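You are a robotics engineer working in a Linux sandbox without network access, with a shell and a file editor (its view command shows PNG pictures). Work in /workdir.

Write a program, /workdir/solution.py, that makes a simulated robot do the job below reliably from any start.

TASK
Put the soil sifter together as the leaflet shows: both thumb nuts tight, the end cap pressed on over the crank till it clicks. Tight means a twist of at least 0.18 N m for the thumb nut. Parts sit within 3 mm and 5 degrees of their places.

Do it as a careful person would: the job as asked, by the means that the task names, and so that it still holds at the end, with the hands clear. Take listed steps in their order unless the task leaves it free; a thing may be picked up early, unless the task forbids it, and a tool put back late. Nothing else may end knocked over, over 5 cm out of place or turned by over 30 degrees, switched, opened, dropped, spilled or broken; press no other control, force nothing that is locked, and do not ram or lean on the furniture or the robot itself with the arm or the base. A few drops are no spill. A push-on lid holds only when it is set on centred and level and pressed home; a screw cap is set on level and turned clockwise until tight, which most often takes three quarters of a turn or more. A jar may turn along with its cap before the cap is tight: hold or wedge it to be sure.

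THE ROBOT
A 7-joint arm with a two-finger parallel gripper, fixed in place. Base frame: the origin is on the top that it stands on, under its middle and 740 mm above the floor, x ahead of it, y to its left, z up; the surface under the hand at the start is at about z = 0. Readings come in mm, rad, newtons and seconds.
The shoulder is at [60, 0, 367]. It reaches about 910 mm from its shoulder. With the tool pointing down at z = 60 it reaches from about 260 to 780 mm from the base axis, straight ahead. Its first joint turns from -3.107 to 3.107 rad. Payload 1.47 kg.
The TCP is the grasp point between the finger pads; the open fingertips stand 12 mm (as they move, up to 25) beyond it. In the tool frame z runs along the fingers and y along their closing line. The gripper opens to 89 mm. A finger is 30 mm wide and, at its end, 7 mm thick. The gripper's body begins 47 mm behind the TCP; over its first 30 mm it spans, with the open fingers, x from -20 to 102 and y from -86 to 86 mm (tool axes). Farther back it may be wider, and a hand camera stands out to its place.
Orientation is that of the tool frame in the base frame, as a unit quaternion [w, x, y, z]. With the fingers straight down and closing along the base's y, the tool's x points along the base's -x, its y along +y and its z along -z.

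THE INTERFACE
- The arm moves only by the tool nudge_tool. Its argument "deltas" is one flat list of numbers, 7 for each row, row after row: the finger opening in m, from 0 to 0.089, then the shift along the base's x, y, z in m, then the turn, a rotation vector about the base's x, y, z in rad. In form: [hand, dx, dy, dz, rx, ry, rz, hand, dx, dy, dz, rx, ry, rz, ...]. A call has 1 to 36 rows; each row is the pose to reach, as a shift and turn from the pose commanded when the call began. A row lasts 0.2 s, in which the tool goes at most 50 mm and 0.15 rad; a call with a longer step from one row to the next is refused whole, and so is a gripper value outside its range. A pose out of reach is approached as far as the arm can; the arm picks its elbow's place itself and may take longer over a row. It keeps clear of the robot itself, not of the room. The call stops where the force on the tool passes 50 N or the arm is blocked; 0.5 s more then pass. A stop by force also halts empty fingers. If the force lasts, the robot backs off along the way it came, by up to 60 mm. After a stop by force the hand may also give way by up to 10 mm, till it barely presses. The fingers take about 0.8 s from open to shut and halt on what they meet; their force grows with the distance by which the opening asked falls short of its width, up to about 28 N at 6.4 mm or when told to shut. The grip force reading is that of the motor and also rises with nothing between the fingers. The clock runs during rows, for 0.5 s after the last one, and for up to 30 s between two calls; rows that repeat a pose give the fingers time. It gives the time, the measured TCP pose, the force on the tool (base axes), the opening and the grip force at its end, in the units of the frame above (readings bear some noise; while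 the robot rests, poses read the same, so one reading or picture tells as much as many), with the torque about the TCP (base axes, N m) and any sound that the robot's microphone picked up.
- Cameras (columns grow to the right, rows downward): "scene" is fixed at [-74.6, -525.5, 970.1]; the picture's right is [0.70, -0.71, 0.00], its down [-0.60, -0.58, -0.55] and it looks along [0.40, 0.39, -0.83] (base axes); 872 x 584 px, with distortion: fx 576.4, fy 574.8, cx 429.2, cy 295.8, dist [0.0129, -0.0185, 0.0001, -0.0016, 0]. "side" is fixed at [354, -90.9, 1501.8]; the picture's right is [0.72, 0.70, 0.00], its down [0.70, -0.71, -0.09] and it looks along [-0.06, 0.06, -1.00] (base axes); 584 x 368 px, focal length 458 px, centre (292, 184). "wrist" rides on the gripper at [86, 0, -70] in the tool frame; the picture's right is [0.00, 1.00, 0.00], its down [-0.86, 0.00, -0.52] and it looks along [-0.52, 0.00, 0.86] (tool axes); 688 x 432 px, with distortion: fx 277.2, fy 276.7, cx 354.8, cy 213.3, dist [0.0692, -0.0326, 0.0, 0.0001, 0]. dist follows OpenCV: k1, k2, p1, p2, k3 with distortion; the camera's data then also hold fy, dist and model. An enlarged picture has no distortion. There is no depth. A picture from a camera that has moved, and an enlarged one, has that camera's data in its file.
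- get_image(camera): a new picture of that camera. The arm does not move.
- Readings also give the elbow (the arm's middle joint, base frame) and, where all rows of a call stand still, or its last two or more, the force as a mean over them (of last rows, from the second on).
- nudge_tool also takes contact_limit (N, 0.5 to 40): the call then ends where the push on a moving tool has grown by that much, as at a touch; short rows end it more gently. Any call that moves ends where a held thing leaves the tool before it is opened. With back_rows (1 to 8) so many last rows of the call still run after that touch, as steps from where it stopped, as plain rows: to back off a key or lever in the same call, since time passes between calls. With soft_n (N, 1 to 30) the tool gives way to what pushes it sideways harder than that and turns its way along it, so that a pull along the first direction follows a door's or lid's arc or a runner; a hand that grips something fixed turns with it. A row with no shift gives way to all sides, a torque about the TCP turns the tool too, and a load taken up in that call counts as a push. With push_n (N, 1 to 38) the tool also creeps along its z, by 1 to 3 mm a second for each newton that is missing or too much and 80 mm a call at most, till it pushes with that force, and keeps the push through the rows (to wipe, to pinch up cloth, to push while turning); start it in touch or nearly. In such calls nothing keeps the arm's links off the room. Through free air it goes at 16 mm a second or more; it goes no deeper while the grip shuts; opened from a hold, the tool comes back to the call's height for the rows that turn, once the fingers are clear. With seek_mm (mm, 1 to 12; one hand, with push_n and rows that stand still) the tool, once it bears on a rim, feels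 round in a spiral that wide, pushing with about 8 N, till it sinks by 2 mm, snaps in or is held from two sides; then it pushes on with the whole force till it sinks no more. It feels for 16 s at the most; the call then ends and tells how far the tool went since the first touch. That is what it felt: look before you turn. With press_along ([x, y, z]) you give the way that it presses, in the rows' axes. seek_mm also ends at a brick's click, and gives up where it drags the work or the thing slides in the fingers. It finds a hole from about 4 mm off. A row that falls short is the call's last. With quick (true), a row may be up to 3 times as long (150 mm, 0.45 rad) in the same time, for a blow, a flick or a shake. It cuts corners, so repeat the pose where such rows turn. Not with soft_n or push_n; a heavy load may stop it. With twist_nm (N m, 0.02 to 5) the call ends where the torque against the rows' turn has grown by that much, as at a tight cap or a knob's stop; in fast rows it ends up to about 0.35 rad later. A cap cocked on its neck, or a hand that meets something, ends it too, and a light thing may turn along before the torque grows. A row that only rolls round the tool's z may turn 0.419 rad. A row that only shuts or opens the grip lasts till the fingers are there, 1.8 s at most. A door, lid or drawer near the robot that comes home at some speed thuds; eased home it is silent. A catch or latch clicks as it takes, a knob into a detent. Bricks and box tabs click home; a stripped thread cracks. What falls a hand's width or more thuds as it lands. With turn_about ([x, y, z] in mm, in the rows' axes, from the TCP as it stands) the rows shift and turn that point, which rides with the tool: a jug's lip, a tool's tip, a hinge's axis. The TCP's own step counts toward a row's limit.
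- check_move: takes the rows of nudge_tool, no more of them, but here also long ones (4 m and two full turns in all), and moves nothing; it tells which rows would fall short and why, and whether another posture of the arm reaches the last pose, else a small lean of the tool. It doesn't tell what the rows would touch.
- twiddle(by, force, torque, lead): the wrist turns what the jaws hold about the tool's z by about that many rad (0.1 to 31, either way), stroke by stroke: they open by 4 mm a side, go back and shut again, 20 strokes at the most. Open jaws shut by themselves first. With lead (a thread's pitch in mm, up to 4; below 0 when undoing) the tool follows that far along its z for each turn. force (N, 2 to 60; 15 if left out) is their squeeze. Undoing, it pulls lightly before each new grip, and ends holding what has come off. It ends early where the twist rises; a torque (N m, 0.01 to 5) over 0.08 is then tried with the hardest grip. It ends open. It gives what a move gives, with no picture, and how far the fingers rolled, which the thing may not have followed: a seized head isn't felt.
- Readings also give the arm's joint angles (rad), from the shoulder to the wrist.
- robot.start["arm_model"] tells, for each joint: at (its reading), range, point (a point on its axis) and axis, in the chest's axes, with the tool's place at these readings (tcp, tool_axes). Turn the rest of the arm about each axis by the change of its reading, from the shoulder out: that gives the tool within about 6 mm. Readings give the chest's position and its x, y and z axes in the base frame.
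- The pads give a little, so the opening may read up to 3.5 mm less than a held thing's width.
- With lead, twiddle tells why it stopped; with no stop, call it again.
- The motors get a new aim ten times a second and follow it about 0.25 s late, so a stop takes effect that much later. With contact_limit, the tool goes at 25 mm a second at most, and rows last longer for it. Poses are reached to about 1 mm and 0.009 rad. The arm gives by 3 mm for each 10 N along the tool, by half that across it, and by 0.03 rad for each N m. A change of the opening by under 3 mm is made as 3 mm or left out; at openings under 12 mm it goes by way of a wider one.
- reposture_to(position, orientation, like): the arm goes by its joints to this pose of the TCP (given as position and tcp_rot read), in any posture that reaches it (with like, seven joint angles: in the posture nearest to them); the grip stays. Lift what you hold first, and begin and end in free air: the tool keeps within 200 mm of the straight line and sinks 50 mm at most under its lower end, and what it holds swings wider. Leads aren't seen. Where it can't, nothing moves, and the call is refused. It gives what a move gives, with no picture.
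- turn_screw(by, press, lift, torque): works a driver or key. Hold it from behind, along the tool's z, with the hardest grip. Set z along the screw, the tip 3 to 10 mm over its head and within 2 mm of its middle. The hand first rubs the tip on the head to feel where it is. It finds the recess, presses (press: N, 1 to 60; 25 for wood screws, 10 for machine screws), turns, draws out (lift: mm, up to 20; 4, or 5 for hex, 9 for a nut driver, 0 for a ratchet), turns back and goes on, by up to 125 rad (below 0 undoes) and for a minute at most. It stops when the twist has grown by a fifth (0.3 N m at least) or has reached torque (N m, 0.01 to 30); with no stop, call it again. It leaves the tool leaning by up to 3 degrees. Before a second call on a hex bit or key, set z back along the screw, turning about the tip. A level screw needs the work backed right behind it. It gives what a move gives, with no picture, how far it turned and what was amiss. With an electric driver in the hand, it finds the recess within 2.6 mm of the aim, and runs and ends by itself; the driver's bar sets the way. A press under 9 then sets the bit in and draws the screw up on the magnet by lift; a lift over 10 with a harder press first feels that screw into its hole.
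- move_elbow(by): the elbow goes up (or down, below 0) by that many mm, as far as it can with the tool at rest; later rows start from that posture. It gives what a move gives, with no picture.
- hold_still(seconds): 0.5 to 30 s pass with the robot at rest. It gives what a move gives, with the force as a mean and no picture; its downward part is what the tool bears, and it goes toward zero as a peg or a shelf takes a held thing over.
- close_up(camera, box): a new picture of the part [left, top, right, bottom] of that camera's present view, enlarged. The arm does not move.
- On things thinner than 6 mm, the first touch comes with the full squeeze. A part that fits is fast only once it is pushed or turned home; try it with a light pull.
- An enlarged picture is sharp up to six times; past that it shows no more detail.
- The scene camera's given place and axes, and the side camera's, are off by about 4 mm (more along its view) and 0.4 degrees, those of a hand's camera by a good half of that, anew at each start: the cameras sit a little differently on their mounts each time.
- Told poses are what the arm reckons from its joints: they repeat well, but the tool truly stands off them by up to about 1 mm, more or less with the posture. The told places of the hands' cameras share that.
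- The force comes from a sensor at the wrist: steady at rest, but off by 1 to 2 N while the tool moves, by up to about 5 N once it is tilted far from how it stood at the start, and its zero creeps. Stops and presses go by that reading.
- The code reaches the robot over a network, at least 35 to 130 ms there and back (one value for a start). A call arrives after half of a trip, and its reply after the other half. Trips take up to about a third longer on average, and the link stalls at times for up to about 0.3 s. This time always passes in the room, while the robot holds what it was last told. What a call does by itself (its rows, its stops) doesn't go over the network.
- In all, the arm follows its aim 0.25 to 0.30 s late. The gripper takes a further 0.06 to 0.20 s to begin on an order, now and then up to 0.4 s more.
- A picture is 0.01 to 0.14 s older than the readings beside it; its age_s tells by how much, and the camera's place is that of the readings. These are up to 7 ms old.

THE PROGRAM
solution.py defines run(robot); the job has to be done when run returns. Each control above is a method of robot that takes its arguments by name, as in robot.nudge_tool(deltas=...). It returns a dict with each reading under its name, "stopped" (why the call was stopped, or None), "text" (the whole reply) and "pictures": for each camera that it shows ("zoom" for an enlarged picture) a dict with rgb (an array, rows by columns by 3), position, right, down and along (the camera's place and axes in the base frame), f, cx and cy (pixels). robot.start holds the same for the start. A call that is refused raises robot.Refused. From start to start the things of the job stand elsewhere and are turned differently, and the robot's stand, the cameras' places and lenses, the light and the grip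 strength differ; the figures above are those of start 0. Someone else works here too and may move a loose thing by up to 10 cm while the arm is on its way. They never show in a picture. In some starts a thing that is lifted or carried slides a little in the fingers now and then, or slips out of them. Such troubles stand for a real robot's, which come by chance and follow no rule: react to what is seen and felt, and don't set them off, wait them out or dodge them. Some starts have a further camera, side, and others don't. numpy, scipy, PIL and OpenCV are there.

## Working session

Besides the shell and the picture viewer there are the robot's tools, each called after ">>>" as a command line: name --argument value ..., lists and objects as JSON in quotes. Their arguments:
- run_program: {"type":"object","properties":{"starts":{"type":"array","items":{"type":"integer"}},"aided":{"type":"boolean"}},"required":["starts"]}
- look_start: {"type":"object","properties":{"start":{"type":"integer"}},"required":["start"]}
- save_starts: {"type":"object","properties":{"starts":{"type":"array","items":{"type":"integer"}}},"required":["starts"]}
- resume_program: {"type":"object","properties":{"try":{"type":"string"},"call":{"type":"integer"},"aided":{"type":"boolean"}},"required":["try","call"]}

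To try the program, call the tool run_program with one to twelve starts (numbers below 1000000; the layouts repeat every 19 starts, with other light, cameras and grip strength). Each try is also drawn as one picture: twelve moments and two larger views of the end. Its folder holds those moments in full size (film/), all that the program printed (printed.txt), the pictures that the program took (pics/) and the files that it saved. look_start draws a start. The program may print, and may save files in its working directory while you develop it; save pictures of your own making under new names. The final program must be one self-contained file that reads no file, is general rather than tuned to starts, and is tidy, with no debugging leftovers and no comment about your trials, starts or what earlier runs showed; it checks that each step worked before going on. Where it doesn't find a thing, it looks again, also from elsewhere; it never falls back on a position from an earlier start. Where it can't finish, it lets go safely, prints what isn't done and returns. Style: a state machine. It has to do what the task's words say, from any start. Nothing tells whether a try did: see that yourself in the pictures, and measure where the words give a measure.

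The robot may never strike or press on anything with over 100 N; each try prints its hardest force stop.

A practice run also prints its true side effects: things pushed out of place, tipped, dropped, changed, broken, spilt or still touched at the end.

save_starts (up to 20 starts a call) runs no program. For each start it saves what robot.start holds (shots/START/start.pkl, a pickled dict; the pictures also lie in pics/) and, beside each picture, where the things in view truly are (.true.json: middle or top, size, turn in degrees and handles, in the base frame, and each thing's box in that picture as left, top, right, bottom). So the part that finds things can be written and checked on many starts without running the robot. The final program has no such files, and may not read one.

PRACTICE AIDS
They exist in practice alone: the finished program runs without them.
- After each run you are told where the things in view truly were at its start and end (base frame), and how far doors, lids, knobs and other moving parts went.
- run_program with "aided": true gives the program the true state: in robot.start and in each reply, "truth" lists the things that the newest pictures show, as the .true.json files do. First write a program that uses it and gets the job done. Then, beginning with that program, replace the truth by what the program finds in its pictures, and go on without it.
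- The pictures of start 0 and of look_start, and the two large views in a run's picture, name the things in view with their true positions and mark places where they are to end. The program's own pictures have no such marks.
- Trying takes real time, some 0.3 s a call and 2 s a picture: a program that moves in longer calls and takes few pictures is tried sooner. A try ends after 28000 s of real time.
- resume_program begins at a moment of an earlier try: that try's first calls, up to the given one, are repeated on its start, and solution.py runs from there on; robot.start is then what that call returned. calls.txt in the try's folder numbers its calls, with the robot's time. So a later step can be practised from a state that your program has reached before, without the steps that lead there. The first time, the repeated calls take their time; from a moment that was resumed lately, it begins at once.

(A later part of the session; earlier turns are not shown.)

```bash
cd /workdir/runs; for s in 3 5 7 11 14; do echo "== $s"; sed -n '/INSERT crank/,$p' 019_start$s/log.txt | awk '/PRESS/{p=1} /RELEASE|SETBACK/{p=0} {if(!p || /heard|snap|PRESS/ || NR%3==0) print}' | grep -v "fit stand" | cut -c1-175 | head -42; done
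```

```text
== 3
[ 611.3 #378] INSERT crank q [ 1.   0.1 -0.3  2.7  0.1  0.1  0.1] real 735
[ 615.2 #381]   held v84 score 0.77/0.77 slid [-0.2  0.1  0.1] [-0.   1.3  0.8] at [411.8  62.5 239.3] yaw 126.7 tilt 1.3 | err [-1.2  0.5 -1.7] true yaw 127.0 tilt 0
[ 615.2 #381]   fit paddle v86 score 0.68 moved [-0.2  0.1  0.1] at [429.7  38.6 120.7] yaw -142.0 tilt 0.6 | err [-1.3 -0.4 -0.3] true yaw 38.0 tilt 0
[ 618.5 #384]   held v87 score 0.70/0.73 slid [ 0.5  0.  -0.7] [ 0.1 -1.4 -0.6] at [413.1  60.3 205.3] yaw 128.8 tilt 1.2 | err [-0.9 -0.7  0.3] true yaw 129.0 tilt 1
[ 618.5 #384]   fit paddle v89 score 0.65 moved [-0.1 -0.6  0.1] at [429.8  38.6 120.9] yaw -141.7 tilt 0.6 | err [-1.2 -0.4 -0.1] true yaw 38.0 tilt 0
[ 625.5 #387]      nudge [  0.     0.   -46.99] [0. 0. 0.] pos [430.7, 39.2, 164.0] F [0.6, 0.3, 0.7] Tz 0.01 open 22.0 stopped in row 19: the force on the tool 
[ 625.5 #387]   felt down: off [-0.3  0.5  0.7]
[ 625.5 #387] RELEASE crank q [-0.4 -0.   0.5  2.6  0.   0.6  1. ] real 764
[ 629.8 #390] CHECK crank q [-0.4 -0.3  0.5  2.5  0.2  0.9  0.9] real 771
[ 633.5 #395]   fit crank v91 score 0.56 moved [-0.9  1.4  0.3] at [411.3  62.5 160.5] yaw 128.2 tilt 0.6 | err [ 0.3 -1.5  0.5] true yaw 128.0 tilt 3
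[ 633.5 #395]   sits [0.3 2.2 0.3] tilt 0.6
[ 633.5 #395] PICK end cap q [-0.4 -0.3  0.5  2.5  0.2  0.9  0.9] real 776
[ 633.5 #395]   grasp direct True w 20 open 46.0 lean 0 cam [ 0.88 -0.47  0.  ] at [ 706. -205.   35.] slide [0. 0. 0.] 0.7s
[ 642.7 #402]   fit end cap v92 score 0.96 moved [ 0.4 -0.2  0.1] at [ 706.3 -205.5   16.1] yaw 2.5 tilt 0.2 | err [-0.7 -0.5 -0.9] true yaw -138.0 tilt 0
[ 652.6 #408] INSERT end cap q [-0.4  1.   0.2  1.2 -0.2  1.   0.3] real 795
[ 660.7 #414]   held v93 score 0.83/0.83 slid [-0.6  0.4  0.2] [ 0.  -0.2 -0.1] at [430.3  37.8 226.5] yaw 158.3 tilt 0.5 | err [-0.7 -0.2 -0.5] true yaw 17.0 tilt 0
[ 660.7 #414]   fit paddle v95 score 0.58 moved [1.4 0.7 0. ] at [430.   40.5 120.9] yaw -141.3 tilt 1.3 | err [ 0.   0.5 -0.1] true yaw 38.0 tilt 2
[ 664.0 #417]   held v96 score 0.88/0.88 slid [ 0.6 -0.  -0.6] [ 0.1  0.3 -0. ] at [428.3  41.8 192.1] yaw 158.3 tilt 0.4 | err [-0.7 -0.2  0.1] true yaw 17.0 tilt 1
[ 664.0 #417]   fit paddle v98 score 0.74 moved [-0.7  0.3 -0. ] at [429.2  40.9 120.9] yaw -141.7 tilt 1.5 | err [-0.8  0.9 -0.1] true yaw 38.0 tilt 2
[ 668.8 #420]   felt down: off [ 0.2 -0.3  0.3]
[ 672.2 #423]      nudge [ 0.    0.   -6.54] [0. 0. 0.] pos [431.4, 39.7, 183.1] F [-0.3, 0.8, 1.0] Tz 0.01 open 19.6 stopped in row 3: the force on the tool  
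[ 672.2 #423]   felt down: off [ 0.9 -0.6  0. ]
[ 672.2 #423] PRESS end cap q [ 0.6 -0.1 -0.5  2.6 -0.1  0.6 -2.1] real 845
[ 674.7 #425]      nudge [ 0.   0.  -0.8] [0. 0. 0.] pos [431.1, 39.8, 184.1] F [-0.1, 0.7, 0.4] Tz 0.01 open 19.6  
[ 678.4 #428]      nudge [-0.06 -0.01 -0.8 ] [0. 0. 0.] pos [431.2, 40.2, 183.0] F [-0.3, 0.1, 4.7] Tz 0.01 open 19.6  
[ 682.0 #431]      nudge [-0.19  0.06 -0.8 ] [0. 0. 0.] pos [431.5, 39.9, 182.9] F [-1.8, 0.6, 9.1] Tz 0.02 open 19.6  
[ 685.7 #434]      nudge [-0.28 -0.   -0.8 ] [0. 0. 0.] pos [431.5, 40.0, 182.8] F [-2.3, 0.0, 12.9] Tz 0.01 open 19.6  
[ 689.4 #437]      nudge [-0.4  -0.01 -0.8 ] [0. 0. 0.] pos [431.6, 39.9, 182.7] F [-3.2, 0.5, 17.2] Tz 0.02 open 19.6  
[ 693.1 #440]      nudge [-0.42 -0.09 -0.8 ] [0. 0. 0.] pos [430.8, 40.0, 181.2] F [-3.1, -1.0, 20.9] Tz 0.03 open 19.6  snap
[ 694.4 #441] RELEASE end cap q [ 0.6 -0.1 -0.5  2.6 -0.1  0.6 -2.1] real 973
[ 698.5 #444] CHECK end cap q [ 0.5 -0.3 -0.4  2.5 -0.1  0.8 -2. ] real 979
[ 702.2 #449]   fit end cap v100 score 0.81 moved [-1.   1.5  0.1] at [429.   40.9 162.4] yaw 158.1 tilt 0.9 | err [-1.  -0.1 -0.6] true yaw 17.0 tilt 1
[ 702.2 #449]   sits [-0.2  1.5  0.1] tilt 0.9
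[ 702.2 #449] FINISH  q [ 0.5 -0.3 -0.4  2.5 -0.1  0.8 -2. ] real 982
== 5
[ 546.9 #346] INSERT crank q [-0.2  0.9 -1.   1.8  1.1  1.  -2. ] real 713
[ 555.1 #349]   held v77 score 0.67/0.77 slid [-2.   0.5  2.5] [0.5 3.1 0.2] at [305.7 -94.1 236. ] yaw -1.3 tilt 3.1 | err [ 1.7  0.9 -4. ] true yaw -2.0 tilt 0
[ 555.1 #349]   fit paddle v79 score 0.65 moved [-0.1  0.5  0. ] at [276.  -93.2 120.8] yaw 89.4 tilt 0.3 | err [-1.  -0.2 -0.2] true yaw 89.0 tilt 0
[ 558.5 #352]   held v80 score 0.62/0.70 slid [ 3.  -0.5 -2.7] [-0.  -3.3  0.3] at [300.4 -94.1 207.4] yaw -0.7 tilt 3.1 | err [-1.6 -0.1  0.4] true yaw -1.0 tilt 3
[ 558.5 #352]   fit paddle v82 score 0.67 moved [-0.3 -1.5  0. ] at [275.8 -93.4 121.4] yaw 89.4 tilt 0.1 | err [-1.2 -0.4  0.4] true yaw 89.0 tilt 0
[ 565.8 #355]      nudge [  0.     0.   -47.75] [0. 0. 0.] pos [278.0, -93.8, 167.8] F [0.0, 0.2, 0.5] Tz -0.01 open 22.1 stopped in row 20: the force on the tool 
[ 565.8 #355]   felt down: off [0.5 0.2 0.7]
[ 565.8 #355] RELEASE crank q [ 1.7  1.2 -1.9  2.9  1.2  1.3  1.9] real 755
[ 570.1 #358] CHECK crank q [ 1.7  1.3 -2.2  2.8  0.9  1.5  1.9] real 761
[ 573.7 #363]   fit crank v84 score 0.46 moved [-0.7  1.8  1.4] at [304.3 -93.1 161.3] yaw -1.1 tilt 1.8 | err [-2.7 -0.1  2.3] true yaw -1.0 tilt 5
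[ 573.7 #363]   sits [-0.3  0.1  1.4] tilt 1.5
[ 573.7 #363] PICK end cap q [ 1.7  1.3 -2.2  2.8  0.9  1.5  1.9] real 766
[ 573.7 #363]   grasp direct True w 20 open 46.0 lean 0 cam [ 0.92  0.39 -0.  ] at [ 338. -356.   35.] slide [0. 0. 0.] 1.0s
[ 587.1 #370]   fit end cap v85 score 0.94 moved [ 0.4  0.1 -0. ] at [ 338.4 -355.9   16. ] yaw -171.8 tilt 0.2 | err [-1.6  0.1 -1. ] true yaw -81.0 tilt 0
[ 596.9 #376] INSERT end cap q [-0.7  0.4 -0.2  2.3  0.1  0.5 -1.4] real 790
[ 600.5 #379]   held v86 score 0.73/0.76 slid [ 1.1 -0.2 -0.2] [ 0.3  1.  -0.1] at [276.3 -94.2 227.7] yaw 164.3 tilt 0.5 | err [ 0.3 -0.2 -0.3] true yaw -105.0 tilt 0
[ 600.5 #379]   fit paddle v88 score 0.56 moved [-0.4 -0.6  0. ] at [274.5 -94.2 120.6] yaw 90.3 tilt 0.5 | err [-2.5 -1.2 -0.4] true yaw 89.0 tilt 1
[ 604.0 #382]   held v89 score 0.88/0.88 slid [ 0.1  0.  -0.3] [ 0.  -0.8 -0.1] at [274.3 -94.3 191.7] yaw 163.9 tilt 0.8 | err [ 0.3 -0.3 -0.3] true yaw -106.0 tilt 1
[ 604.0 #382]   fit paddle v91 score 0.69 moved [ 1.4  1.1 -0. ] at [276.3 -92.8 120.6] yaw 90.1 tilt 1.1 | err [-0.7  0.2 -0.4] true yaw 89.0 tilt 1
[ 608.7 #385]   felt down: off [-0.6  0.3 -0.3]
[ 612.0 #388]      nudge [ 0.    0.   -5.94] [0. 0. 0.] pos [275.3, -93.1, 183.3] F [0.8, 0.0, 0.3] Tz 0.0 open 19.5 stopped in row 3: the force on the tool  
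[ 612.0 #388]   felt down: off [ 0.8 -0.6  1.1]
[ 612.0 #388] PRESS end cap q [-0.2 -0.6 -0.3  3.  -0.2  0.7 -0.2] real 837
[ 614.4 #390]      nudge [ 0.   0.  -0.8] [0. 0. 0.] pos [274.7, -92.2, 184.1] F [0.8, -0.4, -0.5] Tz -0.01 open 19.5  
[ 618.1 #393]      nudge [ 0.07  0.02 -0.8 ] [0. 0. 0.] pos [275.3, -93.2, 182.9] F [1.3, 0.1, 4.3] Tz -0.01 open 19.5  
[ 621.7 #396]      nudge [-0.06 -0.01 -0.8 ] [0. 0. 0.] pos [276.0, -93.5, 182.8] F [-0.1, 0.8, 9.4] Tz -0.01 open 19.5  
[ 625.3 #399]      nudge [-0.1   0.11 -0.8 ] [0. 0. 0.] pos [276.3, -93.4, 182.7] F [0.0, 0.0, 13.2] Tz -0.02 open 19.5  
[ 626.5 #400]      nudge [-0.08  0.06 -0.8 ] [0. 0. 0.] pos [276.1, -93.4, 181.7] F [-0.9, 1.2, 14.5] Tz -0.01 open 19.5  snap
[ 627.8 #401] RELEASE end cap q [-0.2 -0.6 -0.3  3.  -0.2  0.7 -0.2] real 933
[ 632.0 #404] CHECK end cap q [-0.2 -0.8 -0.2  2.9 -0.2  1.1 -0.2] real 941
[ 635.7 #409]   fit end cap v93 score 0.88 moved [ 1.3 -0.2  0.1] at [277.3 -92.9 162.3] yaw 163.9 tilt 1.4 | err [-1.7  0.1 -1.7] true yaw -106.0 tilt 2
[ 635.7 #409]   sits [0.9 2.6 0.1] tilt 1.3
[ 635.7 #409] FINISH  q [-0.2 -0.8 -0.2  2.9 -0.2  1.1 -0.2] real 943
== 7
[ 474.9 #284] INSERT crank q [-1.9  0.9  0.9  1.9 -0.8  0.7 -0.7] real 637
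[ 479.8 #287]   held v69 score 0.70/0.71 slid [-0.3 -0.2 -0.5] [-0.2  2.4 -0.4] at [ 307.6 -113.1  238.4] yaw 171.9 tilt 2.5 | err [-1.4 -1.1 -1.6] true yaw 171.0 tilt 0
[ 479.8 #287]   fit paddle v71 score 0.69 moved [ 0.  -0.7  0. ] at [ 334.6 -117.5  120.1] yaw -98.3 tilt 0.4 | err [-0.4 -0.5 -0.9] true yaw 81.0 tilt 0
[ 483.4 #290]   held v72 score 0.67/0.75 slid [ 0.8 -0.  -0.9] [ 0.2 -1.8  0.2] at [ 307.7 -113.   205.1] yaw 171.7 tilt 1.7 | err [-0.3 -1.   0.1] true yaw 171.0 tilt 2
[ 483.4 #290]   fit paddle v74 score 0.64 moved [0.2 1.4 0. ] at [ 335.  -117.5  120.8] yaw -98.4 tilt 0.3 | err [ 0.  -0.5 -0.2] true yaw 81.0 tilt 0
[ 490.6 #293]      nudge [  0.     0.   -46.56] [0. 0. 0.] pos [336.3, -116.6, 166.8] F [-0.2, 0.0, 0.7] Tz 0.0 open 22.1 stopped in row 19: the force on the tool 
[ 490.6 #293]   felt down: off [0.6 0.2 0.7]
[ 490.6 #293] RELEASE crank q [-0.3 -0.2 -0.1  2.8 -0.1  0.6 -0.2] real 663
[ 494.9 #296] CHECK crank q [-0.3 -0.5 -0.1  2.7 -0.1  0.9 -0.2] real 667
[ 498.7 #301]   fit crank v76 score 0.42 moved [-0.7 -1.2  0.7] at [ 307.1 -112.6  160.5] yaw 170.4 tilt 0.8 | err [ 5.1 -1.6  2.5] true yaw 171.0 tilt 8
[ 498.7 #301]   sits [-1.4 -2.2  0.7] tilt 0.8
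[ 498.7 #301] PICK end cap q [-0.3 -0.5 -0.1  2.7 -0.1  0.9 -0.2] real 671
[ 498.7 #301]   grasp direct True w 20 open 46.0 lean 0 cam [0.86 0.51 0.  ] at [ 285. -543.   36.] slide [0. 0. 0.] 0.8s
[ 509.5 #308]   fit end cap v77 score 0.93 moved [-0.4  0.1  0. ] at [ 284.5 -542.3   16.1] yaw 0.5 tilt 0.4 | err [-0.5 -0.3 -0.9] true yaw -34.0 tilt 0
[ 520.3 #314] INSERT end cap q [-0.6  0.8 -0.7  1.7  0.7  0.9 -2.1] real 686
[ 524.2 #317]   held v78 score 0.79/0.79 slid [-0.6  0.9 -0.9] [ 0.1  0.  -0.2] at [ 335.3 -117.7  227.5] yaw 53.6 tilt 0.0 | err [-0.7 -0.7 -1.5] true yaw 18.0 tilt 0
[ 524.2 #317]   fit paddle v80 score 0.39 moved [ 0.  -3.   0.1] at [ 336.5 -118.8  120.3] yaw -99.7 tilt 1.8 | err [ 2.5 -2.8 -1.7] true yaw 81.0 tilt 5
[ 527.8 #320]   held v81 score 0.89/0.89 slid [ 0.6  0.  -0.7] [-0.1  0.1  0.1] at [ 336.3 -116.1  191.8] yaw 53.1 tilt 0.1 | err [-0.7 -0.1 -0.2] true yaw 17.0 tilt 0
[ 527.8 #320]   fit paddle v83 score 0.45 moved [ 1.3 -1.9  0. ] at [ 337.  -118.9  120.4] yaw -101.6 tilt 0.9 | err [ 3.  -2.9 -1.6] true yaw 81.0 tilt 5
[ 533.2 #323]      nudge [  0.     0.   -25.05] [0. 0. 0.] pos [338.7, -118.2, 191.0] F [0.2, 0.0, 0.9] Tz 0.0 open 19.5 stopped in row 11: the force on the tool 
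[ 534.3 #325]   held v84 score 0.93/0.93 slid [ 0.2 -0.  -0.2] [0. 0. 0.] at [ 337.6 -119.3  172.7] yaw 53.6 tilt 0.6 | err [-0.4 -0.3 -0.3] true yaw 18.0 tilt 1
[ 538.8 #329]      nudge [ 0.    0.   -9.51] [0. 0. 0.] pos [338.4, -117.3, 190.9] F [0.3, 0.0, 0.5] Tz 0.0 open 19.5 stopped in row 4: the force on the tool  
[ 543.2 #333]      nudge [ 0.    0.   -9.41] [0. 0. 0.] pos [337.8, -119.0, 190.8] F [0.1, -0.2, 0.8] Tz 0.0 open 19.5 stopped in row 4: the force on the tool  
[ 547.6 #337]      nudge [ 0.    0.   -8.61] [0. 0. 0.] pos [339.5, -118.5, 190.7] F [0.2, 0.0, 0.7] Tz 0.0 open 19.5 stopped in row 4: the force on the tool  
[ 551.8 #341]      nudge [ 0.    0.   -8.91] [0. 0. 0.] pos [337.3, -117.8, 191.1] F [0.4, -0.3, 0.9] Tz 0.0 open 19.5 stopped in row 4: the force on the tool  
[ 552.9 #343]   held v85 score 0.93/0.93 slid [ 0.1 -0.  -0.1] [-0.   0.   0.1] at [ 337.1 -118.9  172.6] yaw 53.0 tilt 0.2 | err [-0.9  0.1 -0.4] true yaw 17.0 tilt 0
[ 557.5 #347]      nudge [ 0.    0.   -8.81] [0. 0. 0.] pos [338.4, -117.2, 191.0] F [0.3, -0.2, 0.7] Tz 0.0 open 19.5 stopped in row 4: the force on the tool  
[ 562.0 #351]      nudge [ 0.    0.   -8.61] [0. 0. 0.] pos [338.1, -119.7, 190.8] F [0.2, -0.1, 0.4] Tz -0.01 open 19.5 stopped in row 4: the force on the tool  
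[ 566.4 #355]      nudge [ 0.    0.   -8.51] [0. 0. 0.] pos [339.7, -117.8, 191.0] F [0.3, -0.2, 1.0] Tz -0.02 open 19.5 stopped in row 4: the force on the tool  
[ 571.0 #359]      nudge [ 0.    0.   -8.91] [0. 0. 0.] pos [336.4, -119.7, 191.1] F [0.1, -0.3, 0.8] Tz 0.0 open 19.5 stopped in row 4: the force on the tool  
[ 572.1 #361]   held v86 score 0.93/0.93 slid [ 0. -0.  0.] [0.1 0.  0.1] at [ 335.3 -119.9  172.9] yaw 53.0 tilt 0.5 | err [-0.7  0.1 -0.1] true yaw 17.0 tilt 0
[ 576.6 #365]      nudge [ 0.    0.   -9.48] [0. 0. 0.] pos [337.3, -117.7, 190.8] F [0.3, -0.3, 0.6] Tz 0.0 open 19.5 stopped in row 4: the force on the tool  
[ 580.8 #369]      nudge [ 0.    0.   -8.38] [0. 0. 0.] pos [338.8, -119.3, 190.8] F [0.6, -0.2, 1.5] Tz -0.01 open 19.5 stopped in row 3: the force on the tool  
[ 584.4 #372]      nudge [ 0.    0.   -8.98] [0. 0. 0.] pos [337.0, -115.0, 191.1] F [0.2, 0.1, 0.5] Tz 0.0 open 19.5 stopped in row 3: the force on the tool  
[ 588.8 #376]      nudge [ 0.    0.   -8.88] [0. 0. 0.] pos [337.2, -121.4, 190.9] F [0.2, 0.0, 0.5] Tz 0.0 open 19.5 stopped in row 3: the force on the tool  
[ 589.9 #378]   held v87 score 0.93/0.93 slid [ 0.1 -0.  -0.1] [0.1 0.1 0. ] at [ 336.8 -122.4  172.8] yaw 53.2 tilt 0.2 | err [-1.2  0.6 -0.2] true yaw 18.0 tilt 0
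[ 590.9 #379]   felt down: off [-0.9 -3.1  9.7]
[ 590.9 #379] SETBACK the end cap does not go in
[ 590.9 #379] RECOVER end cap q [-0.  -0.4 -0.4  2.8 -0.2  0.7 -1.7] real 858
[ 594.5 #380] INSERT end cap q [-0.  -0.5 -0.4  2.7 -0.2  1.  -1.7] real 866
[ 598.5 #383]   held v88 score 0.72/0.74 slid [-0.5  0.1  0.4] [-0.2 -0.5 -0.1] at [ 336.4 -120.6  225.6] yaw -36.3 tilt 0.6 | err [-0.6 -0.6 -1.4] true yaw -72.0 tilt 0
[ 598.5 #383]   fit paddle v90 score 0.48 moved [0.1 0.  0. ] at [ 335.4 -118.8  120.1] yaw -100.7 tilt 0.9 | err [ 2.4 -2.8 -1.9] true yaw 80.0 tilt 5
== 11
[ 845.8 #516] INSERT crank q [-1.   0.5  1.3  2.6 -0.8  0.7 -2.5] real 1031
[ 853.9 #520]   held v101 score 0.68/0.72 slid [ 1.   0.4 -1.6] [-0.7 10.7 -1.4] at [ 331.2 -209.3  236. ] yaw 176.0 tilt 10.9 | err [ 0.2 -0.3 -4. ] true yaw 174.0 tilt 1
[ 853.9 #520]   fit paddle v103 score 0.65 moved [ 2.  -0.1  0.1] at [ 361.  -211.6  120.8] yaw 84.5 tilt 0.4 | err [ 1.   0.4 -0.2] true yaw 84.0 tilt 0
[ 857.6 #523]   held v104 score 0.55/0.67 slid [-0.4  0.1  0.3] [ -0.3 -10.7   1.6] at [ 335.9 -208.6  208.4] yaw 173.1 tilt 10.9 | err [2.9 0.4 0.4] true yaw 173.0 tilt 11
[ 857.6 #523]   fit paddle v106 score 0.63 moved [-0.2  2.   0. ] at [ 361.3 -211.5  120.8] yaw 84.3 tilt 0.2 | err [ 1.3  0.5 -0.2] true yaw 84.0 tilt 0
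[ 864.8 #526]      nudge [  0.     0.   -45.83] [0. 0. 0.] pos [360.6, -212.2, 164.0] F [-0.9, 0.3, 0.5] Tz 0.01 open 22.0 stopped in row 19: the force on the tool 
[ 864.8 #526]   felt down: off [ 0.9 -0.4  1.5]
[ 864.8 #526] RELEASE crank q [-2.3  0.2  1.6  2.6 -0.4  0.6 -0.3] real 1061
[ 868.9 #529] CHECK crank q [-2.7  0.5  2.1  2.5 -0.5  1.  -0.1] real 1066
[ 872.8 #534]   fit crank v108 score 0.49 moved [-2.9 -1.9 -0.2] at [ 331.2 -209.1  160.6] yaw 174.3 tilt 0.3 | err [ 2.2 -0.1  1.6] true yaw 174.0 tilt 5
[ 872.8 #534]   sits [-1.1  1.5 -0.2] tilt 0.3
[ 872.8 #534] PICK end cap q [-2.7  0.5  2.1  2.5 -0.5  1.  -0.1] real 1069
[ 872.8 #534]   grasp direct True w 20 open 46.0 lean 0 cam [ 0.01 -1.    0.  ] at [ 314. -546.   37.] slide [0. 0. 0.] 0.8s
[ 882.5 #541]   fit end cap v109 score 0.94 moved [-0.3 -0.6 -0. ] at [ 313.5 -547.    17.6] yaw 0.0 tilt 0.2 | err [0.5 0.  0.6] true yaw 177.0 tilt 0
[ 892.7 #547] INSERT end cap q [-1.6  0.9  0.6  1.6 -0.6  0.9  0.8] real 1083
[ 898.6 #550]   held v110 score 0.78/0.78 slid [-0.4  0.   0.8] [-0.1  0.2  0.1] at [ 361.6 -210.3  225.8] yaw 174.1 tilt 0.2 | err [ 0.6  0.7 -0.2] true yaw -12.0 tilt 0
[ 898.6 #550]   fit paddle v112 score 0.61 moved [-0.4 -1.4  0. ] at [ 359.8 -210.8  120.7] yaw 84.6 tilt 1.3 | err [ 0.8  1.2 -0.3] true yaw 84.0 tilt 2
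[ 902.0 #553]   held v113 score 0.90/0.90 slid [ 0.3 -0.  -0.3] [ 0.  -0.3 -0. ] at [ 359.2 -209.8  191.8] yaw 174.2 tilt 0.5 | err [ 1.2  0.2 -0.2] true yaw -12.0 tilt 0
[ 902.0 #553]   fit paddle v115 score 0.66 moved [-0.2 -0.9  0. ] at [ 359.6 -211.7  120.8] yaw 85.2 tilt 1.3 | err [ 0.6  0.3 -0.2] true yaw 84.0 tilt 2
[ 906.9 #556]   felt down: off [-0.5 -0.1  0.3]
[ 910.3 #559]      nudge [ 0.    0.   -6.46] [0. 0. 0.] pos [360.5, -211.9, 184.9] F [-0.8, 0.5, 0.7] Tz 0.01 open 20.0 stopped in row 3: the force on the tool  
[ 910.3 #559]   felt down: off [-0.  -0.7  0.3]
[ 910.3 #559] PRESS end cap q [-1.2 -0.1  0.6  2.6  0.1  0.6 -2.2] real 1112
[ 912.8 #561]      nudge [ 0.   0.  -0.8] [0. 0. 0.] pos [359.6, -211.9, 185.8] F [-0.7, 0.3, -0.1] Tz 0.0 open 20.0  
[ 916.6 #564]      nudge [ 0.05  0.03 -0.8 ] [0. 0. 0.] pos [360.3, -212.1, 185.0] F [-0.8, 1.2, 4.8] Tz 0.01 open 20.0  
[ 920.4 #567]      nudge [-0.11  0.13 -0.8 ] [0. 0. 0.] pos [360.6, -212.1, 184.9] F [-1.7, 1.2, 9.0] Tz 0.01 open 20.0  
[ 924.1 #570]      nudge [-0.18  0.15 -0.8 ] [0. 0. 0.] pos [360.9, -212.7, 184.8] F [-2.0, 2.2, 13.4] Tz 0.01 open 20.0  
[ 927.9 #573]      nudge [-0.31  0.28 -0.8 ] [0. 0. 0.] pos [361.0, -212.6, 184.7] F [-2.6, 2.7, 19.4] Tz 0.01 open 20.0  
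[ 931.6 #576]      nudge [-0.26  0.19 -0.8 ] [0. 0. 0.] pos [360.9, -212.5, 183.2] F [-2.7, 2.6, 19.9] Tz 0.01 open 19.6  
[ 935.4 #579]      nudge [-0.29  0.14 -0.8 ] [0. 0. 0.] pos [360.4, -212.1, 181.6] F [-1.6, 1.4, 20.0] Tz 0.01 open 19.6  
[ 939.1 #582]      nudge [-0.09  0.14 -0.8 ] [0. 0. 0.] pos [360.5, -212.4, 180.2] F [-2.0, 2.2, 22.6] Tz 0.01 open 19.6  
[ 943.1 #585]      nudge [0.   0.   7.27] [0. 0. 0.] pos [359.6, -211.5, 180.0] F [1.3, -0.8, 11.0] Tz 0.02 open 19.6  
[ 943.1 #585] SETBACK the cap does not click
[ 943.1 #585] RECOVER end cap q [-1.2 -0.1  0.6  2.6  0.1  0.6 -2.2] real 1248
[ 946.6 #586] INSERT end cap q [-1.1 -0.3  0.5  2.5  0.2  0.9 -2.2] real 1256
[ 948.8 #589]   held v116 score 0.77/0.83 slid [-0.2  0.1 -4.2] [ 0.2 -0.1 -0.1] at [ 359.3 -212.1  230.6] yaw 173.8 tilt 0.2 | err [ 0.3 -0.1 -0.4] true yaw -20.0 tilt 0
[ 948.8 #589]   fit paddle v118 score 0.59 moved [-0.4 -0.2  0.1] at [ 358.6 -211.1  120.9] yaw 87.6 tilt 3.2 | err [-0.4 -0.1 -1.1] true yaw 86.0 tilt 5
[ 952.5 #592]   held v119 score 0.91/0.91 slid [ 0.5 -0.  -0.6] [ 0.1 -0.   0.1] at [ 356.4 -208.8  192.7] yaw 173.7 tilt 0.2 | err [ 0.4  0.2 -0.3] true yaw -20.0 tilt 0
[ 952.5 #592]   fit paddle v121 score 0.64 moved [ 0.3 -0.4  0. ] at [ 358.6 -211.7  120.9] yaw 87.5 tilt 3.5 | err [-0.4 -0.7 -1.1] true yaw 86.0 tilt 5
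[ 957.7 #595]   felt down: off [ 0.5 -0.4 -0. ]
[ 961.5 #598]      nudge [ 0.    0.   -6.18] [0. 0. 0.] pos [361.9, -211.0, 180.4] F [-0.8, 0.4, 0.4] Tz 0.01 open 19.6 stopped in row 3: the force on the tool  
[ 961.5 #598]   felt down: off [0.8 0.1 0.7]
== 14
[ 476.6 #297] INSERT crank q [ 0.7  0.3  0.2  2.4  0.2  0.4 -1.4] real 642
[ 481.6 #301]   held v74 score 0.69/0.70 slid [-0.4 -0.3 -0.2] [ 0.1  1.7 -0.9] at [297.9  84.8 237.1] yaw 166.3 tilt 1.7 | err [-0.1 -0.2 -0.9] true yaw 166.0 tilt 1
[ 481.6 #301]   fit paddle v76 score 0.70 moved [ 0.9 -1.   0. ] at [326.1  77.3 120.8] yaw -104.0 tilt 0.3 | err [ 1.1 -0.7 -0.2] true yaw -104.0 tilt 0
[ 485.0 #304]   held v77 score 0.69/0.69 slid [ 0.5 -0.1 -0.5] [ 0.1 -1.4  0.1] at [300.2  84.6 205.2] yaw 165.7 tilt 1.2 | err [ 1.2 -0.4  0.2] true yaw 165.0 tilt 2
[ 485.0 #304]   fit paddle v79 score 0.68 moved [-0.   0.4  0.1] at [326.4  77.4 121.1] yaw -104.0 tilt 0.3 | err [ 1.4 -0.6  0.1] true yaw -104.0 tilt 0
[ 491.8 #307]      nudge [  0.     0.   -46.79] [0. 0. 0.] pos [325.1, 77.9, 164.0] F [0.2, -0.1, 0.1] Tz 0.0 open 22.1 stopped in row 19: the force on the tool 
[ 491.8 #307]   felt down: off [-0.   0.4  0.6]
[ 491.8 #307] RELEASE crank q [ 0.1 -0.3  0.2  2.9  0.1  0.6  0.4] real 665
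[ 495.9 #310] CHECK crank q [ 0.1 -0.6  0.2  2.8  0.1  0.9  0.4] real 669
[ 499.6 #315]   fit crank v81 score 0.54 moved [-2.5 -0.5 -1.2] at [297.2  84.8 160.1] yaw 165.6 tilt 1.4 | err [ 3.2 -1.2  1.1] true yaw 166.0 tilt 6
[ 499.6 #315]   sits [-0.6  2.4 -1.2] tilt 1.2
[ 499.6 #315] PICK end cap q [ 0.1 -0.6  0.2  2.8  0.1  0.9  0.4] real 672
[ 499.6 #315]   grasp direct False w 20 open 46.0 lean 10 cam [-0.04 -0.98 -0.17] at [ 460. -403.   31.] slide [0. 0. 0.] 1.1s
[ 509.2 #322]   fit end cap v82 score 0.97 moved [-0.4 -0.6  0. ] at [ 459.1 -397.4    9.8] yaw 1.2 tilt 89.9 | err [ 1.1 -1.4 -0.2] true yaw -2.0 tilt 90
[ 519.1 #328] SET_DOWN end cap q [-1.2  0.8  0.5  1.6 -0.3  0.9  1. ] real 686
[ 520.2 #330]   held v83 score 0.97/0.97 slid [-0.   0.   0.3] [ 0.  -0.1  0. ] at [ 459.2 -397.1   79.6] yaw -8.6 tilt 90.2 | err [ 1.2 -1.1 -0.4] true yaw -2.0 tilt 90
[ 530.2 #337]   held v84 score 0.97/0.97 slid [-0.  -0.   0.1] [ 0.   0.1 -0.1] at [ 323.1 -315.3   90. ] yaw 59.8 tilt 20.5 | err [ 1.1 -0.3 -0. ] true yaw -61.0 tilt 21
[ 536.3 #340]      nudge [ -0.63  -0.54 -12.13] [ 0. -0. -0.] pos [329.3, -301.2, 34.7] F [-0.2, -0.5, 0.6] Tz 0.04 open 19.5 stopped in row 10: the force on the tool 
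[ 540.6 #344] FIND end cap q [ 0.7  1.  -0.9  2.3 -0.3  0.6  2.3] real 710
[ 552.4 #353]   guess end cap half 73 contrast 0.86 at [ 326. -314.   17.] 1.1s
[ 552.4 #353]   locate end cap v86 score 0.90 0.8s at [ 325.9 -314.    15.6] yaw 3.8 tilt 0.4 | err [ 0.9 -1.  -1.4] true yaw -69.0 tilt 0
[ 552.4 #353] PICK end cap q [-0.9  0.2  0.   2.5 -0.   0.5 -1.2] real 721
[ 552.4 #353]   grasp direct True w 20 open 46.0 lean 0 cam [ 0.75 -0.66  0.01] at [ 326. -314.   35.] slide [0. 0. 0.] 0.8s
[ 559.8 #357]   fit end cap v87 score 0.89 moved [-0.   0.2  0.2] at [ 325.9 -313.9   15.8] yaw 3.6 tilt 0.3 | err [ 0.9 -0.9 -1.2] true yaw -69.0 tilt 0
[ 569.3 #363] INSERT end cap q [-0.9  0.3  0.   2.5 -0.   0.4 -0.1] real 736
[ 574.0 #366]   held v88 score 0.80/0.80 slid [-0.3 -0.3 -0.3] [ 0.  -0.5 -0. ] at [327.7  78.3 226.6] yaw -59.6 tilt 0.2 | err [ 0.7  0.3 -1.4] true yaw -132.0 tilt 0
[ 574.0 #366]   fit paddle v90 score 0.68 moved [1.  0.9 0. ] at [325.   77.8 120.7] yaw -104.2 tilt 2.4 | err [ 1.  -0.2 -0.3] true yaw -104.0 tilt 2
[ 577.2 #369]   held v91 score 0.87/0.87 slid [ 0.5  0.  -0.5] [ 0.1 -0.1  0. ] at [323.4  77.2 191.6] yaw -60.1 tilt 0.2 | err [ 1.4 -0.8 -0.4] true yaw -132.0 tilt 0
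[ 577.2 #369]   fit paddle v93 score 0.66 moved [ 0.2  0.  -0. ] at [325.1  77.8 120.7] yaw -104.0 tilt 2.6 | err [ 1.1 -0.2 -0.3] true yaw -104.0 tilt 2
[ 581.8 #372]   felt down: off [ 0.6 -0.   0.4]
[ 585.1 #375]      nudge [ 0.    0.   -6.61] [0. 0. 0.] pos [325.6, 77.8, 183.0] F [0.2, -0.2, 0.6] Tz 0.01 open 19.5 stopped in row 3: the force on the tool  
[ 585.1 #375]   felt down: off [ 1.   0.1 -0.1]
[ 585.1 #375] PRESS end cap q [ 0.  -0.4  0.3  2.9  0.2  0.7  2. ] real 775
[ 586.3 #376]      nudge [0.  0.  1.5] [0. 0. 0.] pos [325.0, 77.7, 184.6] F [0.3, 0.0, -0.1] Tz 0.01 open 19.5  
[ 589.8 #379]      nudge [-0.05 -0.01 -0.8 ] [0. 0. 0.] pos [325.0, 77.9, 182.8] F [0.3, 0.0, 1.5] Tz 0.01 open 19.5  
[ 593.3 #382]      nudge [-0.04  0.02 -0.8 ] [0. 0. 0.] pos [325.8, 77.9, 183.0] F [-0.8, -0.1, 7.1] Tz 0.01 open 19.5  
[ 596.8 #385]      nudge [-0.29 -0.02 -0.8 ] [0. 0. 0.] pos [325.9, 77.9, 183.0] F [-1.9, 0.0, 11.6] Tz 0.0 open 19.5  
[ 600.3 #388]      nudge [-0.28 -0.13 -0.8 ] [0. 0. 0.] pos [325.9, 77.8, 181.6] F [-1.7, 0.0, 15.1] Tz 0.01 open 19.5  
[ 603.8 #391]      nudge [-0.26  0.03 -0.8 ] [0. 0. 0.] pos [325.6, 78.5, 180.1] F [-0.1, -1.0, 17.3] Tz 0.01 open 19.5  
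[ 607.3 #394]      nudge [-0.27  0.03 -0.8 ] [0. 0. 0.] pos [325.8, 78.7, 179.9] F [-2.2, -2.2, 23.0] Tz 0.01 open 19.5  
[ 610.8 #397]      nudge [-0.33 -0.11 -0.8 ] [0. 0. 0.] pos [325.9, 78.4, 179.8] F [-3.8, 0.0, 27.4] Tz 0.0 open 19.5  
[ 614.3 #400]      nudge [-0.33 -0.25 -0.8 ] [0. 0. 0.] pos [325.8, 78.2, 179.6] F [-4.3, 0.0, 31.6] Tz 0.01 open 19.5  
```

```bash
cd /workdir/runs; for s in 3 4 5 7 11 14 0 12; do echo "== $s"; awk '/INSERT|SET_DOWN/{k=$0} /felt down|sits/{print}  /fit drum/{print}' 019_start$s/log.txt | cut -c1-150 | head -16; done
```

```text
== 3
[ 197.1 #107]   fit drum v23 score 0.76 moved [0.  1.  0.4] at [229.  121.4  34.6] yaw 75.0 tilt 0.4 | err [-1.   0.4 -0.4] true yaw -45.0 tilt 0
[ 225.1 #123]   felt down: off [-0.3 -0.4  0.3]
[ 233.6 #131]   fit drum v29 score 0.75 moved [0.6 0.  0.1] at [430.   39.1  83.6] yaw 98.3 tilt 0.2 | err [-1.   0.1 -0.4] true yaw -22.0 tilt 0
[ 233.6 #131]   sits [-0.  -0.4  0.1] tilt 0.3
[ 256.9 #145]   fit drum v33 score 0.61 moved [-0.1 -0.1  0. ] at [430.9  38.2  83.9] yaw 98.0 tilt 0.6 | err [-0.1 -0.8 -0.1] true yaw -22.0 tilt 0
[ 260.2 #148]   fit drum v36 score 0.64 moved [0.1 0.1 0.1] at [431.   38.2  84. ] yaw 98.1 tilt 0.6 | err [-0.  -0.8  0. ] true yaw -22.0 tilt 0
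[ 269.9 #151]   felt down: off [0.5 0.2 0.3]
[ 278.3 #159]   sits [ 0.3 -0.2  0.3] tilt 0.5
[ 319.6 #185]   fit drum v44 score 0.71 moved [-0.2 -0.  -0.1] at [429.7  38.9  83.8] yaw 98.3 tilt 0.4 | err [-1.3 -0.1 -0.2] true yaw -22.0 tilt 0
[ 323.2 #188]   fit drum v47 score 0.72 moved [-0.1  0.3 -0. ] at [429.9  38.8  83.4] yaw 98.5 tilt 0.4 | err [-1.1 -0.2 -0.6] true yaw -22.0 tilt 0
[ 332.9 #191]   felt down: off [0.3 0.  0.8]
[ 341.5 #199]   sits [-0.2 -0.2  0.1] tilt 0.2
[ 375.4 #221]   felt down: off [-1.  -0.4 -1.1]
[ 380.4 #224]   felt down: off [ 0.3 -0.3  0.7]
[ 388.6 #232]   sits [ 0.7 -0.6  0.1] tilt 0.2
[ 429.0 #258]   felt down: off [0.2 1.1 0.4]
== 4
[ 184.2 #103]   fit drum v20 score 0.79 moved [ 0.5 -0.  -0.1] at [248.6 122.4  35.3] yaw 30.1 tilt 0.3 | err [ 0.6 -0.6  0.3] true yaw -90.0 tilt 0
[ 215.2 #120]   felt down: off [ 0.1 -0.2  0.6]
[ 223.8 #128]   fit drum v26 score 0.78 moved [-0.1 -0.1  0.1] at [ 323.7 -120.2   83.7] yaw 14.4 tilt 0.5 | err [ 0.7 -1.2 -0.3] true yaw -106.0 tilt
[ 223.8 #128]   sits [-0.3 -0.1  0.1] tilt 0.4
[ 245.0 #141]   fit drum v30 score 0.59 moved [-0.1  0.5  0. ] at [ 323.2 -119.5   83.4] yaw 14.3 tilt 0.6 | err [ 0.2 -0.5 -0.6] true yaw -106.0 tilt
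[ 248.3 #144]   fit drum v33 score 0.57 moved [ 0.4 -0.3  0.1] at [ 323.4 -119.2   83.7] yaw 14.2 tilt 0.6 | err [ 0.4 -0.2 -0.3] true yaw -106.0 tilt
[ 258.1 #147]   felt down: off [ 1.  -0.1  0.6]
[ 266.7 #155]   sits [0.2 0.7 0.4] tilt 0.9
[ 284.8 #168]   fit drum v39 score 0.72 moved [-1.   0.1 -0.3] at [ 323.  -120.    83.7] yaw 14.6 tilt 0.2 | err [ 0.  -1.  -0.3] true yaw -106.0 tilt
[ 288.3 #171]   fit drum v42 score 0.75 moved [ 1.3 -0.2 -0.1] at [ 323.5 -119.5   83.6] yaw 14.6 tilt 0.3 | err [ 0.5 -0.5 -0.4] true yaw -106.0 tilt
[ 297.9 #174]   felt down: off [-0.3 -0.3 -0. ]
[ 306.4 #182]   sits [-1.   1.4  0. ] tilt 0.3
[ 335.2 #201]   felt down: off [-0.7  0.4 -0.3]
[ 340.3 #204]   felt down: off [0.5 0.5 1.4]
[ 348.4 #212]   sits [1.2 0.6 0.2] tilt 0.2
[ 434.6 #267]   felt down: off [ 0.   0.8 -0.1]
== 5
[ 175.1 #96]   fit drum v20 score 0.74 moved [ 1.3 -0.4 -0.1] at [232.6 138.1  35. ] yaw 33.0 tilt 0.6 | err [-0.4  0.1 -0. ] true yaw -87.0 tilt 0
[ 207.8 #114]   felt down: off [ 0.1 -0.3  0.8]
[ 216.2 #122]   fit drum v26 score 0.77 moved [-0.4 -1.   0.2] at [275.3 -93.9  84.1] yaw -30.6 tilt 0.6 | err [-0.7 -0.9  0.1] true yaw -151.0 tilt 0
[ 216.2 #122]   sits [ 1.2 -0.3  0.2] tilt 0.5
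[ 252.5 #142]   fit drum v30 score 0.61 moved [-0.2  0.1 -0.1] at [275.5 -93.8  83.9] yaw -30.2 tilt 0.5 | err [-0.5 -0.8 -0.1] true yaw -151.0 tilt 0
[ 255.8 #145]   fit drum v33 score 0.57 moved [-0.2 -2.5  0.2] at [276.2 -93.   84.5] yaw -29.4 tilt 3.0 | err [ 0.2 -0.   0.5] true yaw -151.0 tilt 0
[ 270.9 #154]   felt down: off [ 0.4 -1.3  0.5]
[ 279.1 #162]   sits [1.2 1.7 0.3] tilt 0.4
[ 369.6 #217]   fit drum v45 score 0.73 moved [ 0.1  2.5 -0. ] at [275.7 -91.8  83.3] yaw -30.8 tilt 0.5 | err [-1.3  1.2 -0.7] true yaw -151.0 tilt 0
[ 373.1 #220]   fit drum v48 score 0.74 moved [-0.2  0.1 -0.1] at [275.8 -91.8  83.5] yaw -30.9 tilt 0.2 | err [-1.2  1.2 -0.5] true yaw -151.0 tilt 0
[ 388.7 #229]   felt down: off [-0.8  0.7  1.5]
[ 396.4 #237]   sits [0.5 0.7 0.1] tilt 0.2
[ 429.4 #258]   felt down: off [ 0.2 -0.6  0.5]
[ 439.7 #267]   felt down: off [1.  0.8 0.1]
[ 447.7 #275]   sits [-1.   0.4  0.1] tilt 0.2
[ 477.2 #295]   felt down: off [-0.7 -0.5 -0.6]
== 7
[ 189.6 #101]   fit drum v20 score 0.74 moved [-0.3  0.3 -0. ] at [220.6 110.3  35.1] yaw 30.7 tilt 0.3 | err [-1.4 -0.7  0.1] true yaw -89.0 tilt 0
[ 225.1 #120]   felt down: off [ 0.6 -0.8  0.4]
[ 234.1 #128]   fit drum v26 score 0.75 moved [0.6 0.8 0.1] at [ 335.3 -115.9   83.3] yaw 143.8 tilt 0.6 | err [-0.7 -0.9 -0.7] true yaw 24.0 tilt 0
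[ 234.1 #128]   sits [ 0.2 -1.2  0.1] tilt 0.5
[ 259.9 #142]   fit drum v30 score 0.57 moved [ 0.3  0.1 -0.1] at [ 334.4 -115.6   82.8] yaw 144.0 tilt 0.3 | err [-1.6 -0.6 -1.2] true yaw 24.0 tilt 
[ 263.2 #145]   fit drum v33 score 0.54 moved [ 0.4 -0.3  0.3] at [ 334.7 -115.8   83.1] yaw 143.8 tilt 0.6 | err [-1.3 -0.8 -0.9] true yaw 24.0 tilt 
[ 273.1 #148]   felt down: off [ 0.5 -0.7  1.3]
[ 281.6 #156]   sits [-0.8 -1.3  0.4] tilt 0.8
[ 300.4 #169]   fit drum v39 score 0.75 moved [-0.4  0.1 -0.2] at [ 335.1 -116.9   83.3] yaw 144.2 tilt 0.2 | err [-0.9 -0.9 -0.7] true yaw 24.0 tilt 
[ 303.7 #172]   fit drum v42 score 0.72 moved [ 1.6  1.  -0.1] at [ 335.  -116.8   82.7] yaw 144.3 tilt 0.1 | err [-1.  -0.8 -1.3] true yaw 24.0 tilt 
[ 313.6 #175]   felt down: off [ 1.  -0.2  1. ]
[ 322.5 #183]   sits [-1.2 -1.7  0. ] tilt 0.4
[ 351.7 #202]   felt down: off [ 0.1 -0.7 -0.1]
[ 357.0 #205]   felt down: off [ 0.6 -0.   0.1]
[ 365.3 #213]   sits [ 0.2 -0.5  0.1] tilt 0.6
[ 409.5 #237]   felt down: off [-0.3  0.4 -1.2]
== 11
[ 190.9 #100]   fit drum v20 score 0.78 moved [-0.1  0.1  0.2] at [228.8  32.5  35. ] yaw 28.1 tilt 0.4 | err [ 0.8  0.5 -0. ] true yaw -92.0 tilt 0
[ 247.0 #131]   fit drum v25 score 0.80 moved [0.1 0.1 0.2] at [271.5  62.1  35.1] yaw 102.3 tilt 0.4 | err [0.5 0.1 0.1] true yaw -138.0 tilt 0
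[ 290.8 #158]   fit drum v28 score 0.77 moved [0.  0.4 0.1] at [352.1  -8.3  35.4] yaw 37.6 tilt 0.4 | err [1.1 0.7 0.4] true yaw 158.0 tilt 0
[ 321.6 #175]   felt down: off [-0.3 -0.5  0.8]
[ 330.5 #183]   fit drum v34 score 0.75 moved [1.  1.1 0.1] at [ 361.3 -210.8   83.9] yaw -95.9 tilt 0.5 | err [ 0.3  0.2 -0.1] true yaw 24.0 tilt 0
[ 330.5 #183]   sits [ 0.7 -0.6  0.1] tilt 0.4
[ 357.7 #198]   fit drum v38 score 0.58 moved [ 0.7  0.4 -0.2] at [ 361.4 -210.1   83.9] yaw -95.5 tilt 0.3 | err [ 0.4  0.9 -0.1] true yaw 24.0 tilt 
[ 361.2 #201]   fit drum v41 score 0.54 moved [-0.3  0.4  0.1] at [ 361.1 -209.9   84. ] yaw -96.0 tilt 0.2 | err [ 0.1  1.1 -0. ] true yaw 24.0 tilt 
[ 371.1 #204]   felt down: off [-0.2 -0.3  0.3]
[ 379.8 #212]   sits [-0.2  0.9  0.3] tilt 0.4
[ 573.7 #335]   fit drum v60 score 0.75 moved [-1.2 -1.2  0.1] at [ 360.6 -210.6   83.7] yaw -95.6 tilt 0.2 | err [ 0.6  0.4 -0.3] true yaw 24.0 tilt 
[ 577.3 #338]   fit drum v63 score 0.72 moved [-0.4  0.6 -0.2] at [ 360.6 -210.6   84. ] yaw -95.3 tilt 0.2 | err [ 0.6  0.4 -0. ] true yaw 24.0 tilt 
[ 587.9 #343]   felt down: off [0.1 0.2 2.1]
[ 596.9 #351]   sits [-0.8  1.5  0. ] tilt 0.1
[ 626.3 #370]   felt down: off [ 0.8 -0.6  0.3]
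[ 630.5 #372]   felt down: off [-0.1 -0.2  0.1]
== 14
[ 152.1 #86]   fit drum v20 score 0.75 moved [-1.   0.4  0.3] at [211.6 333.4  34.9] yaw 31.0 tilt 0.3 | err [-0.4  0.4 -0.1] true yaw -89.0 tilt 0
[ 182.1 #103]   felt down: off [-0.3  0.   1. ]
[ 190.3 #111]   fit drum v26 score 0.76 moved [0.6 0.1 0.2] at [325.6  78.1  83.5] yaw -105.4 tilt 0.3 | err [ 1.6  0.1 -0.5] true yaw 135.0 tilt 0
[ 190.3 #111]   sits [ 0.2 -0.2  0.2] tilt 0.3
[ 215.8 #127]   fit drum v30 score 0.57 moved [-0.5  0.2  0.1] at [325.   79.   83.3] yaw -105.2 tilt 0.3 | err [ 1.   1.  -0.7] true yaw 135.0 tilt 0
[ 219.0 #130]   fit drum v33 score 0.53 moved [ 0.3 -0.3 -0. ] at [325.2  78.9  84.5] yaw -105.4 tilt 0.5 | err [1.2 0.9 0.5] true yaw 135.0 tilt 0
[ 228.6 #133]   felt down: off [ 1.  -0.1 -0. ]
[ 237.3 #141]   sits [0.5 0.6 0.5] tilt 0.5
[ 258.4 #155]   fit drum v39 score 0.77 moved [ 0.1  0.2 -0.3] at [325.4  77.7  84. ] yaw -105.5 tilt 0.3 | err [ 1.4 -1.3  0. ] true yaw 135.0 tilt 0
[ 261.8 #158]   fit drum v42 score 0.76 moved [ 0.1 -0.2 -0.1] at [325.2  77.7  83.6] yaw -105.7 tilt 0.2 | err [ 1.2 -1.3 -0.4] true yaw 135.0 tilt 0
[ 271.4 #161]   felt down: off [ 0.9  0.3 -0.4]
[ 279.7 #169]   sits [0.  0.9 0. ] tilt 0.1
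[ 308.4 #189]   felt down: off [0.  0.  0.6]
[ 313.4 #192]   felt down: off [0.1 0.6 0.5]
[ 321.1 #200]   sits [0.6 0.2 0.1] tilt 0.4
[ 347.9 #219]   felt down: off [-0.6  0.9 -1. ]
== 0
[ 160.9 #81]   fit drum v20 score 0.76 moved [-0.6  0.3  0. ] at [223.2 224.3  35.1] yaw 34.7 tilt 0.2 | err [0.2 0.3 0.1] true yaw -85.0 tilt 0
[ 189.6 #97]   felt down: off [-0.1 -0.   0.6]
[ 197.9 #105]   fit drum v26 score 0.76 moved [0.2 0.2 0. ] at [327.7   5.3  83.4] yaw 14.7 tilt 0.4 | err [ 0.7  0.3 -0.6] true yaw -105.0 tilt 0
[ 197.9 #105]   sits [-0.2 -0.1  0. ] tilt 0.5
[ 220.0 #118]   fit drum v30 score 0.64 moved [ 0.   0.2 -0.2] at [327.7   4.3  83.9] yaw 14.4 tilt 0.5 | err [ 0.7 -0.7 -0.1] true yaw -105.0 tilt 0
[ 223.2 #121]   fit drum v33 score 0.59 moved [ 0.2 -0.3  0.1] at [327.7   4.2  83.3] yaw 14.3 tilt 0.5 | err [ 0.7 -0.8 -0.7] true yaw -105.0 tilt 0
[ 232.8 #124]   felt down: off [0.3 0.1 1.5]
[ 241.2 #132]   sits [-0.9  0.9  0.3] tilt 0.6
[ 318.7 #182]   fit drum v44 score 0.80 moved [-0.3  0.2  0.2] at [328.4   5.1  83.7] yaw 14.6 tilt 0.1 | err [ 1.4  0.1 -0.3] true yaw -105.0 tilt 0
[ 322.3 #185]   fit drum v47 score 0.78 moved [ 0.1 -0.1 -0. ] at [328.7   5.1  84.2] yaw 14.6 tilt 0.2 | err [1.7 0.1 0.2] true yaw -105.0 tilt 0
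[ 331.7 #188]   felt down: off [ 0.4 -0.7  0.3]
[ 340.3 #196]   sits [0.2 0.9 0. ] tilt 0.2
[ 367.0 #215]   felt down: off [-0.7  0.2  0.2]
[ 372.1 #218]   felt down: off [ 0.1 -0.1  0.8]
[ 380.0 #226]   sits [-0.8 -0.3  0.3] tilt 0.3
== 12
[ 169.2 #95]   fit drum v20 score 0.75 moved [0.1 0.3 0.3] at [238.7 178.   34.8] yaw 28.8 tilt 0.4 | err [ 0.7  1.  -0.2] true yaw -91.0 tilt 0
[ 197.8 #111]   felt down: off [-0.6  0.4  1.3]
[ 206.4 #119]   fit drum v26 score 0.72 moved [ 0.  -0.1  0.1] at [331.6 -74.2  83.6] yaw -89.7 tilt 0.3 | err [-0.4 -0.2 -0.4] true yaw 150.0 tilt 0
[ 206.4 #119]   sits [-0.6 -0.1  0.1] tilt 0.4
[ 228.0 #132]   fit drum v30 score 0.58 moved [ 0.1  0.5 -0. ] at [331.5 -73.3  83.8] yaw -89.6 tilt 0.3 | err [-0.5  0.7 -0.2] true yaw 150.0 tilt 0
[ 231.2 #135]   fit drum v33 score 0.53 moved [-0.1  0.4 -0. ] at [331.5 -73.2  83.7] yaw -89.6 tilt 0.3 | err [-0.5  0.8 -0.3] true yaw 150.0 tilt 0
[ 240.8 #138]   felt down: off [-0.1 -0.7  0. ]
[ 248.9 #146]   sits [-0.4  0.5  0.4] tilt 0.7
[ 266.8 #159]   fit drum v39 score 0.68 moved [-0.1 -0.2 -0. ] at [331.8 -73.7  83.5] yaw -89.8 tilt 0.6 | err [-0.2  1.3 -0.5] true yaw 150.0 tilt 0
[ 270.3 #162]   fit drum v42 score 0.66 moved [0.3 0.  0. ] at [331.8 -73.3  83.6] yaw -89.8 tilt 0.5 | err [-0.2  1.7 -0.4] true yaw 150.0 tilt 0
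[ 279.9 #165]   felt down: off [ 0.5 -0.5  0.9]
[ 288.2 #173]   sits [-0.   0.5  0.1] tilt 0.2
[ 316.1 #192]   felt down: off [-0.6  0.4  0.2]
[ 321.2 #195]   felt down: off [ 0.3 -0.3  0.5]
[ 329.0 #203]   sits [1.2 0.  0.2] tilt 0.1
[ 356.6 #222]   felt down: off [ 0.6 -0.2  0.1]
```

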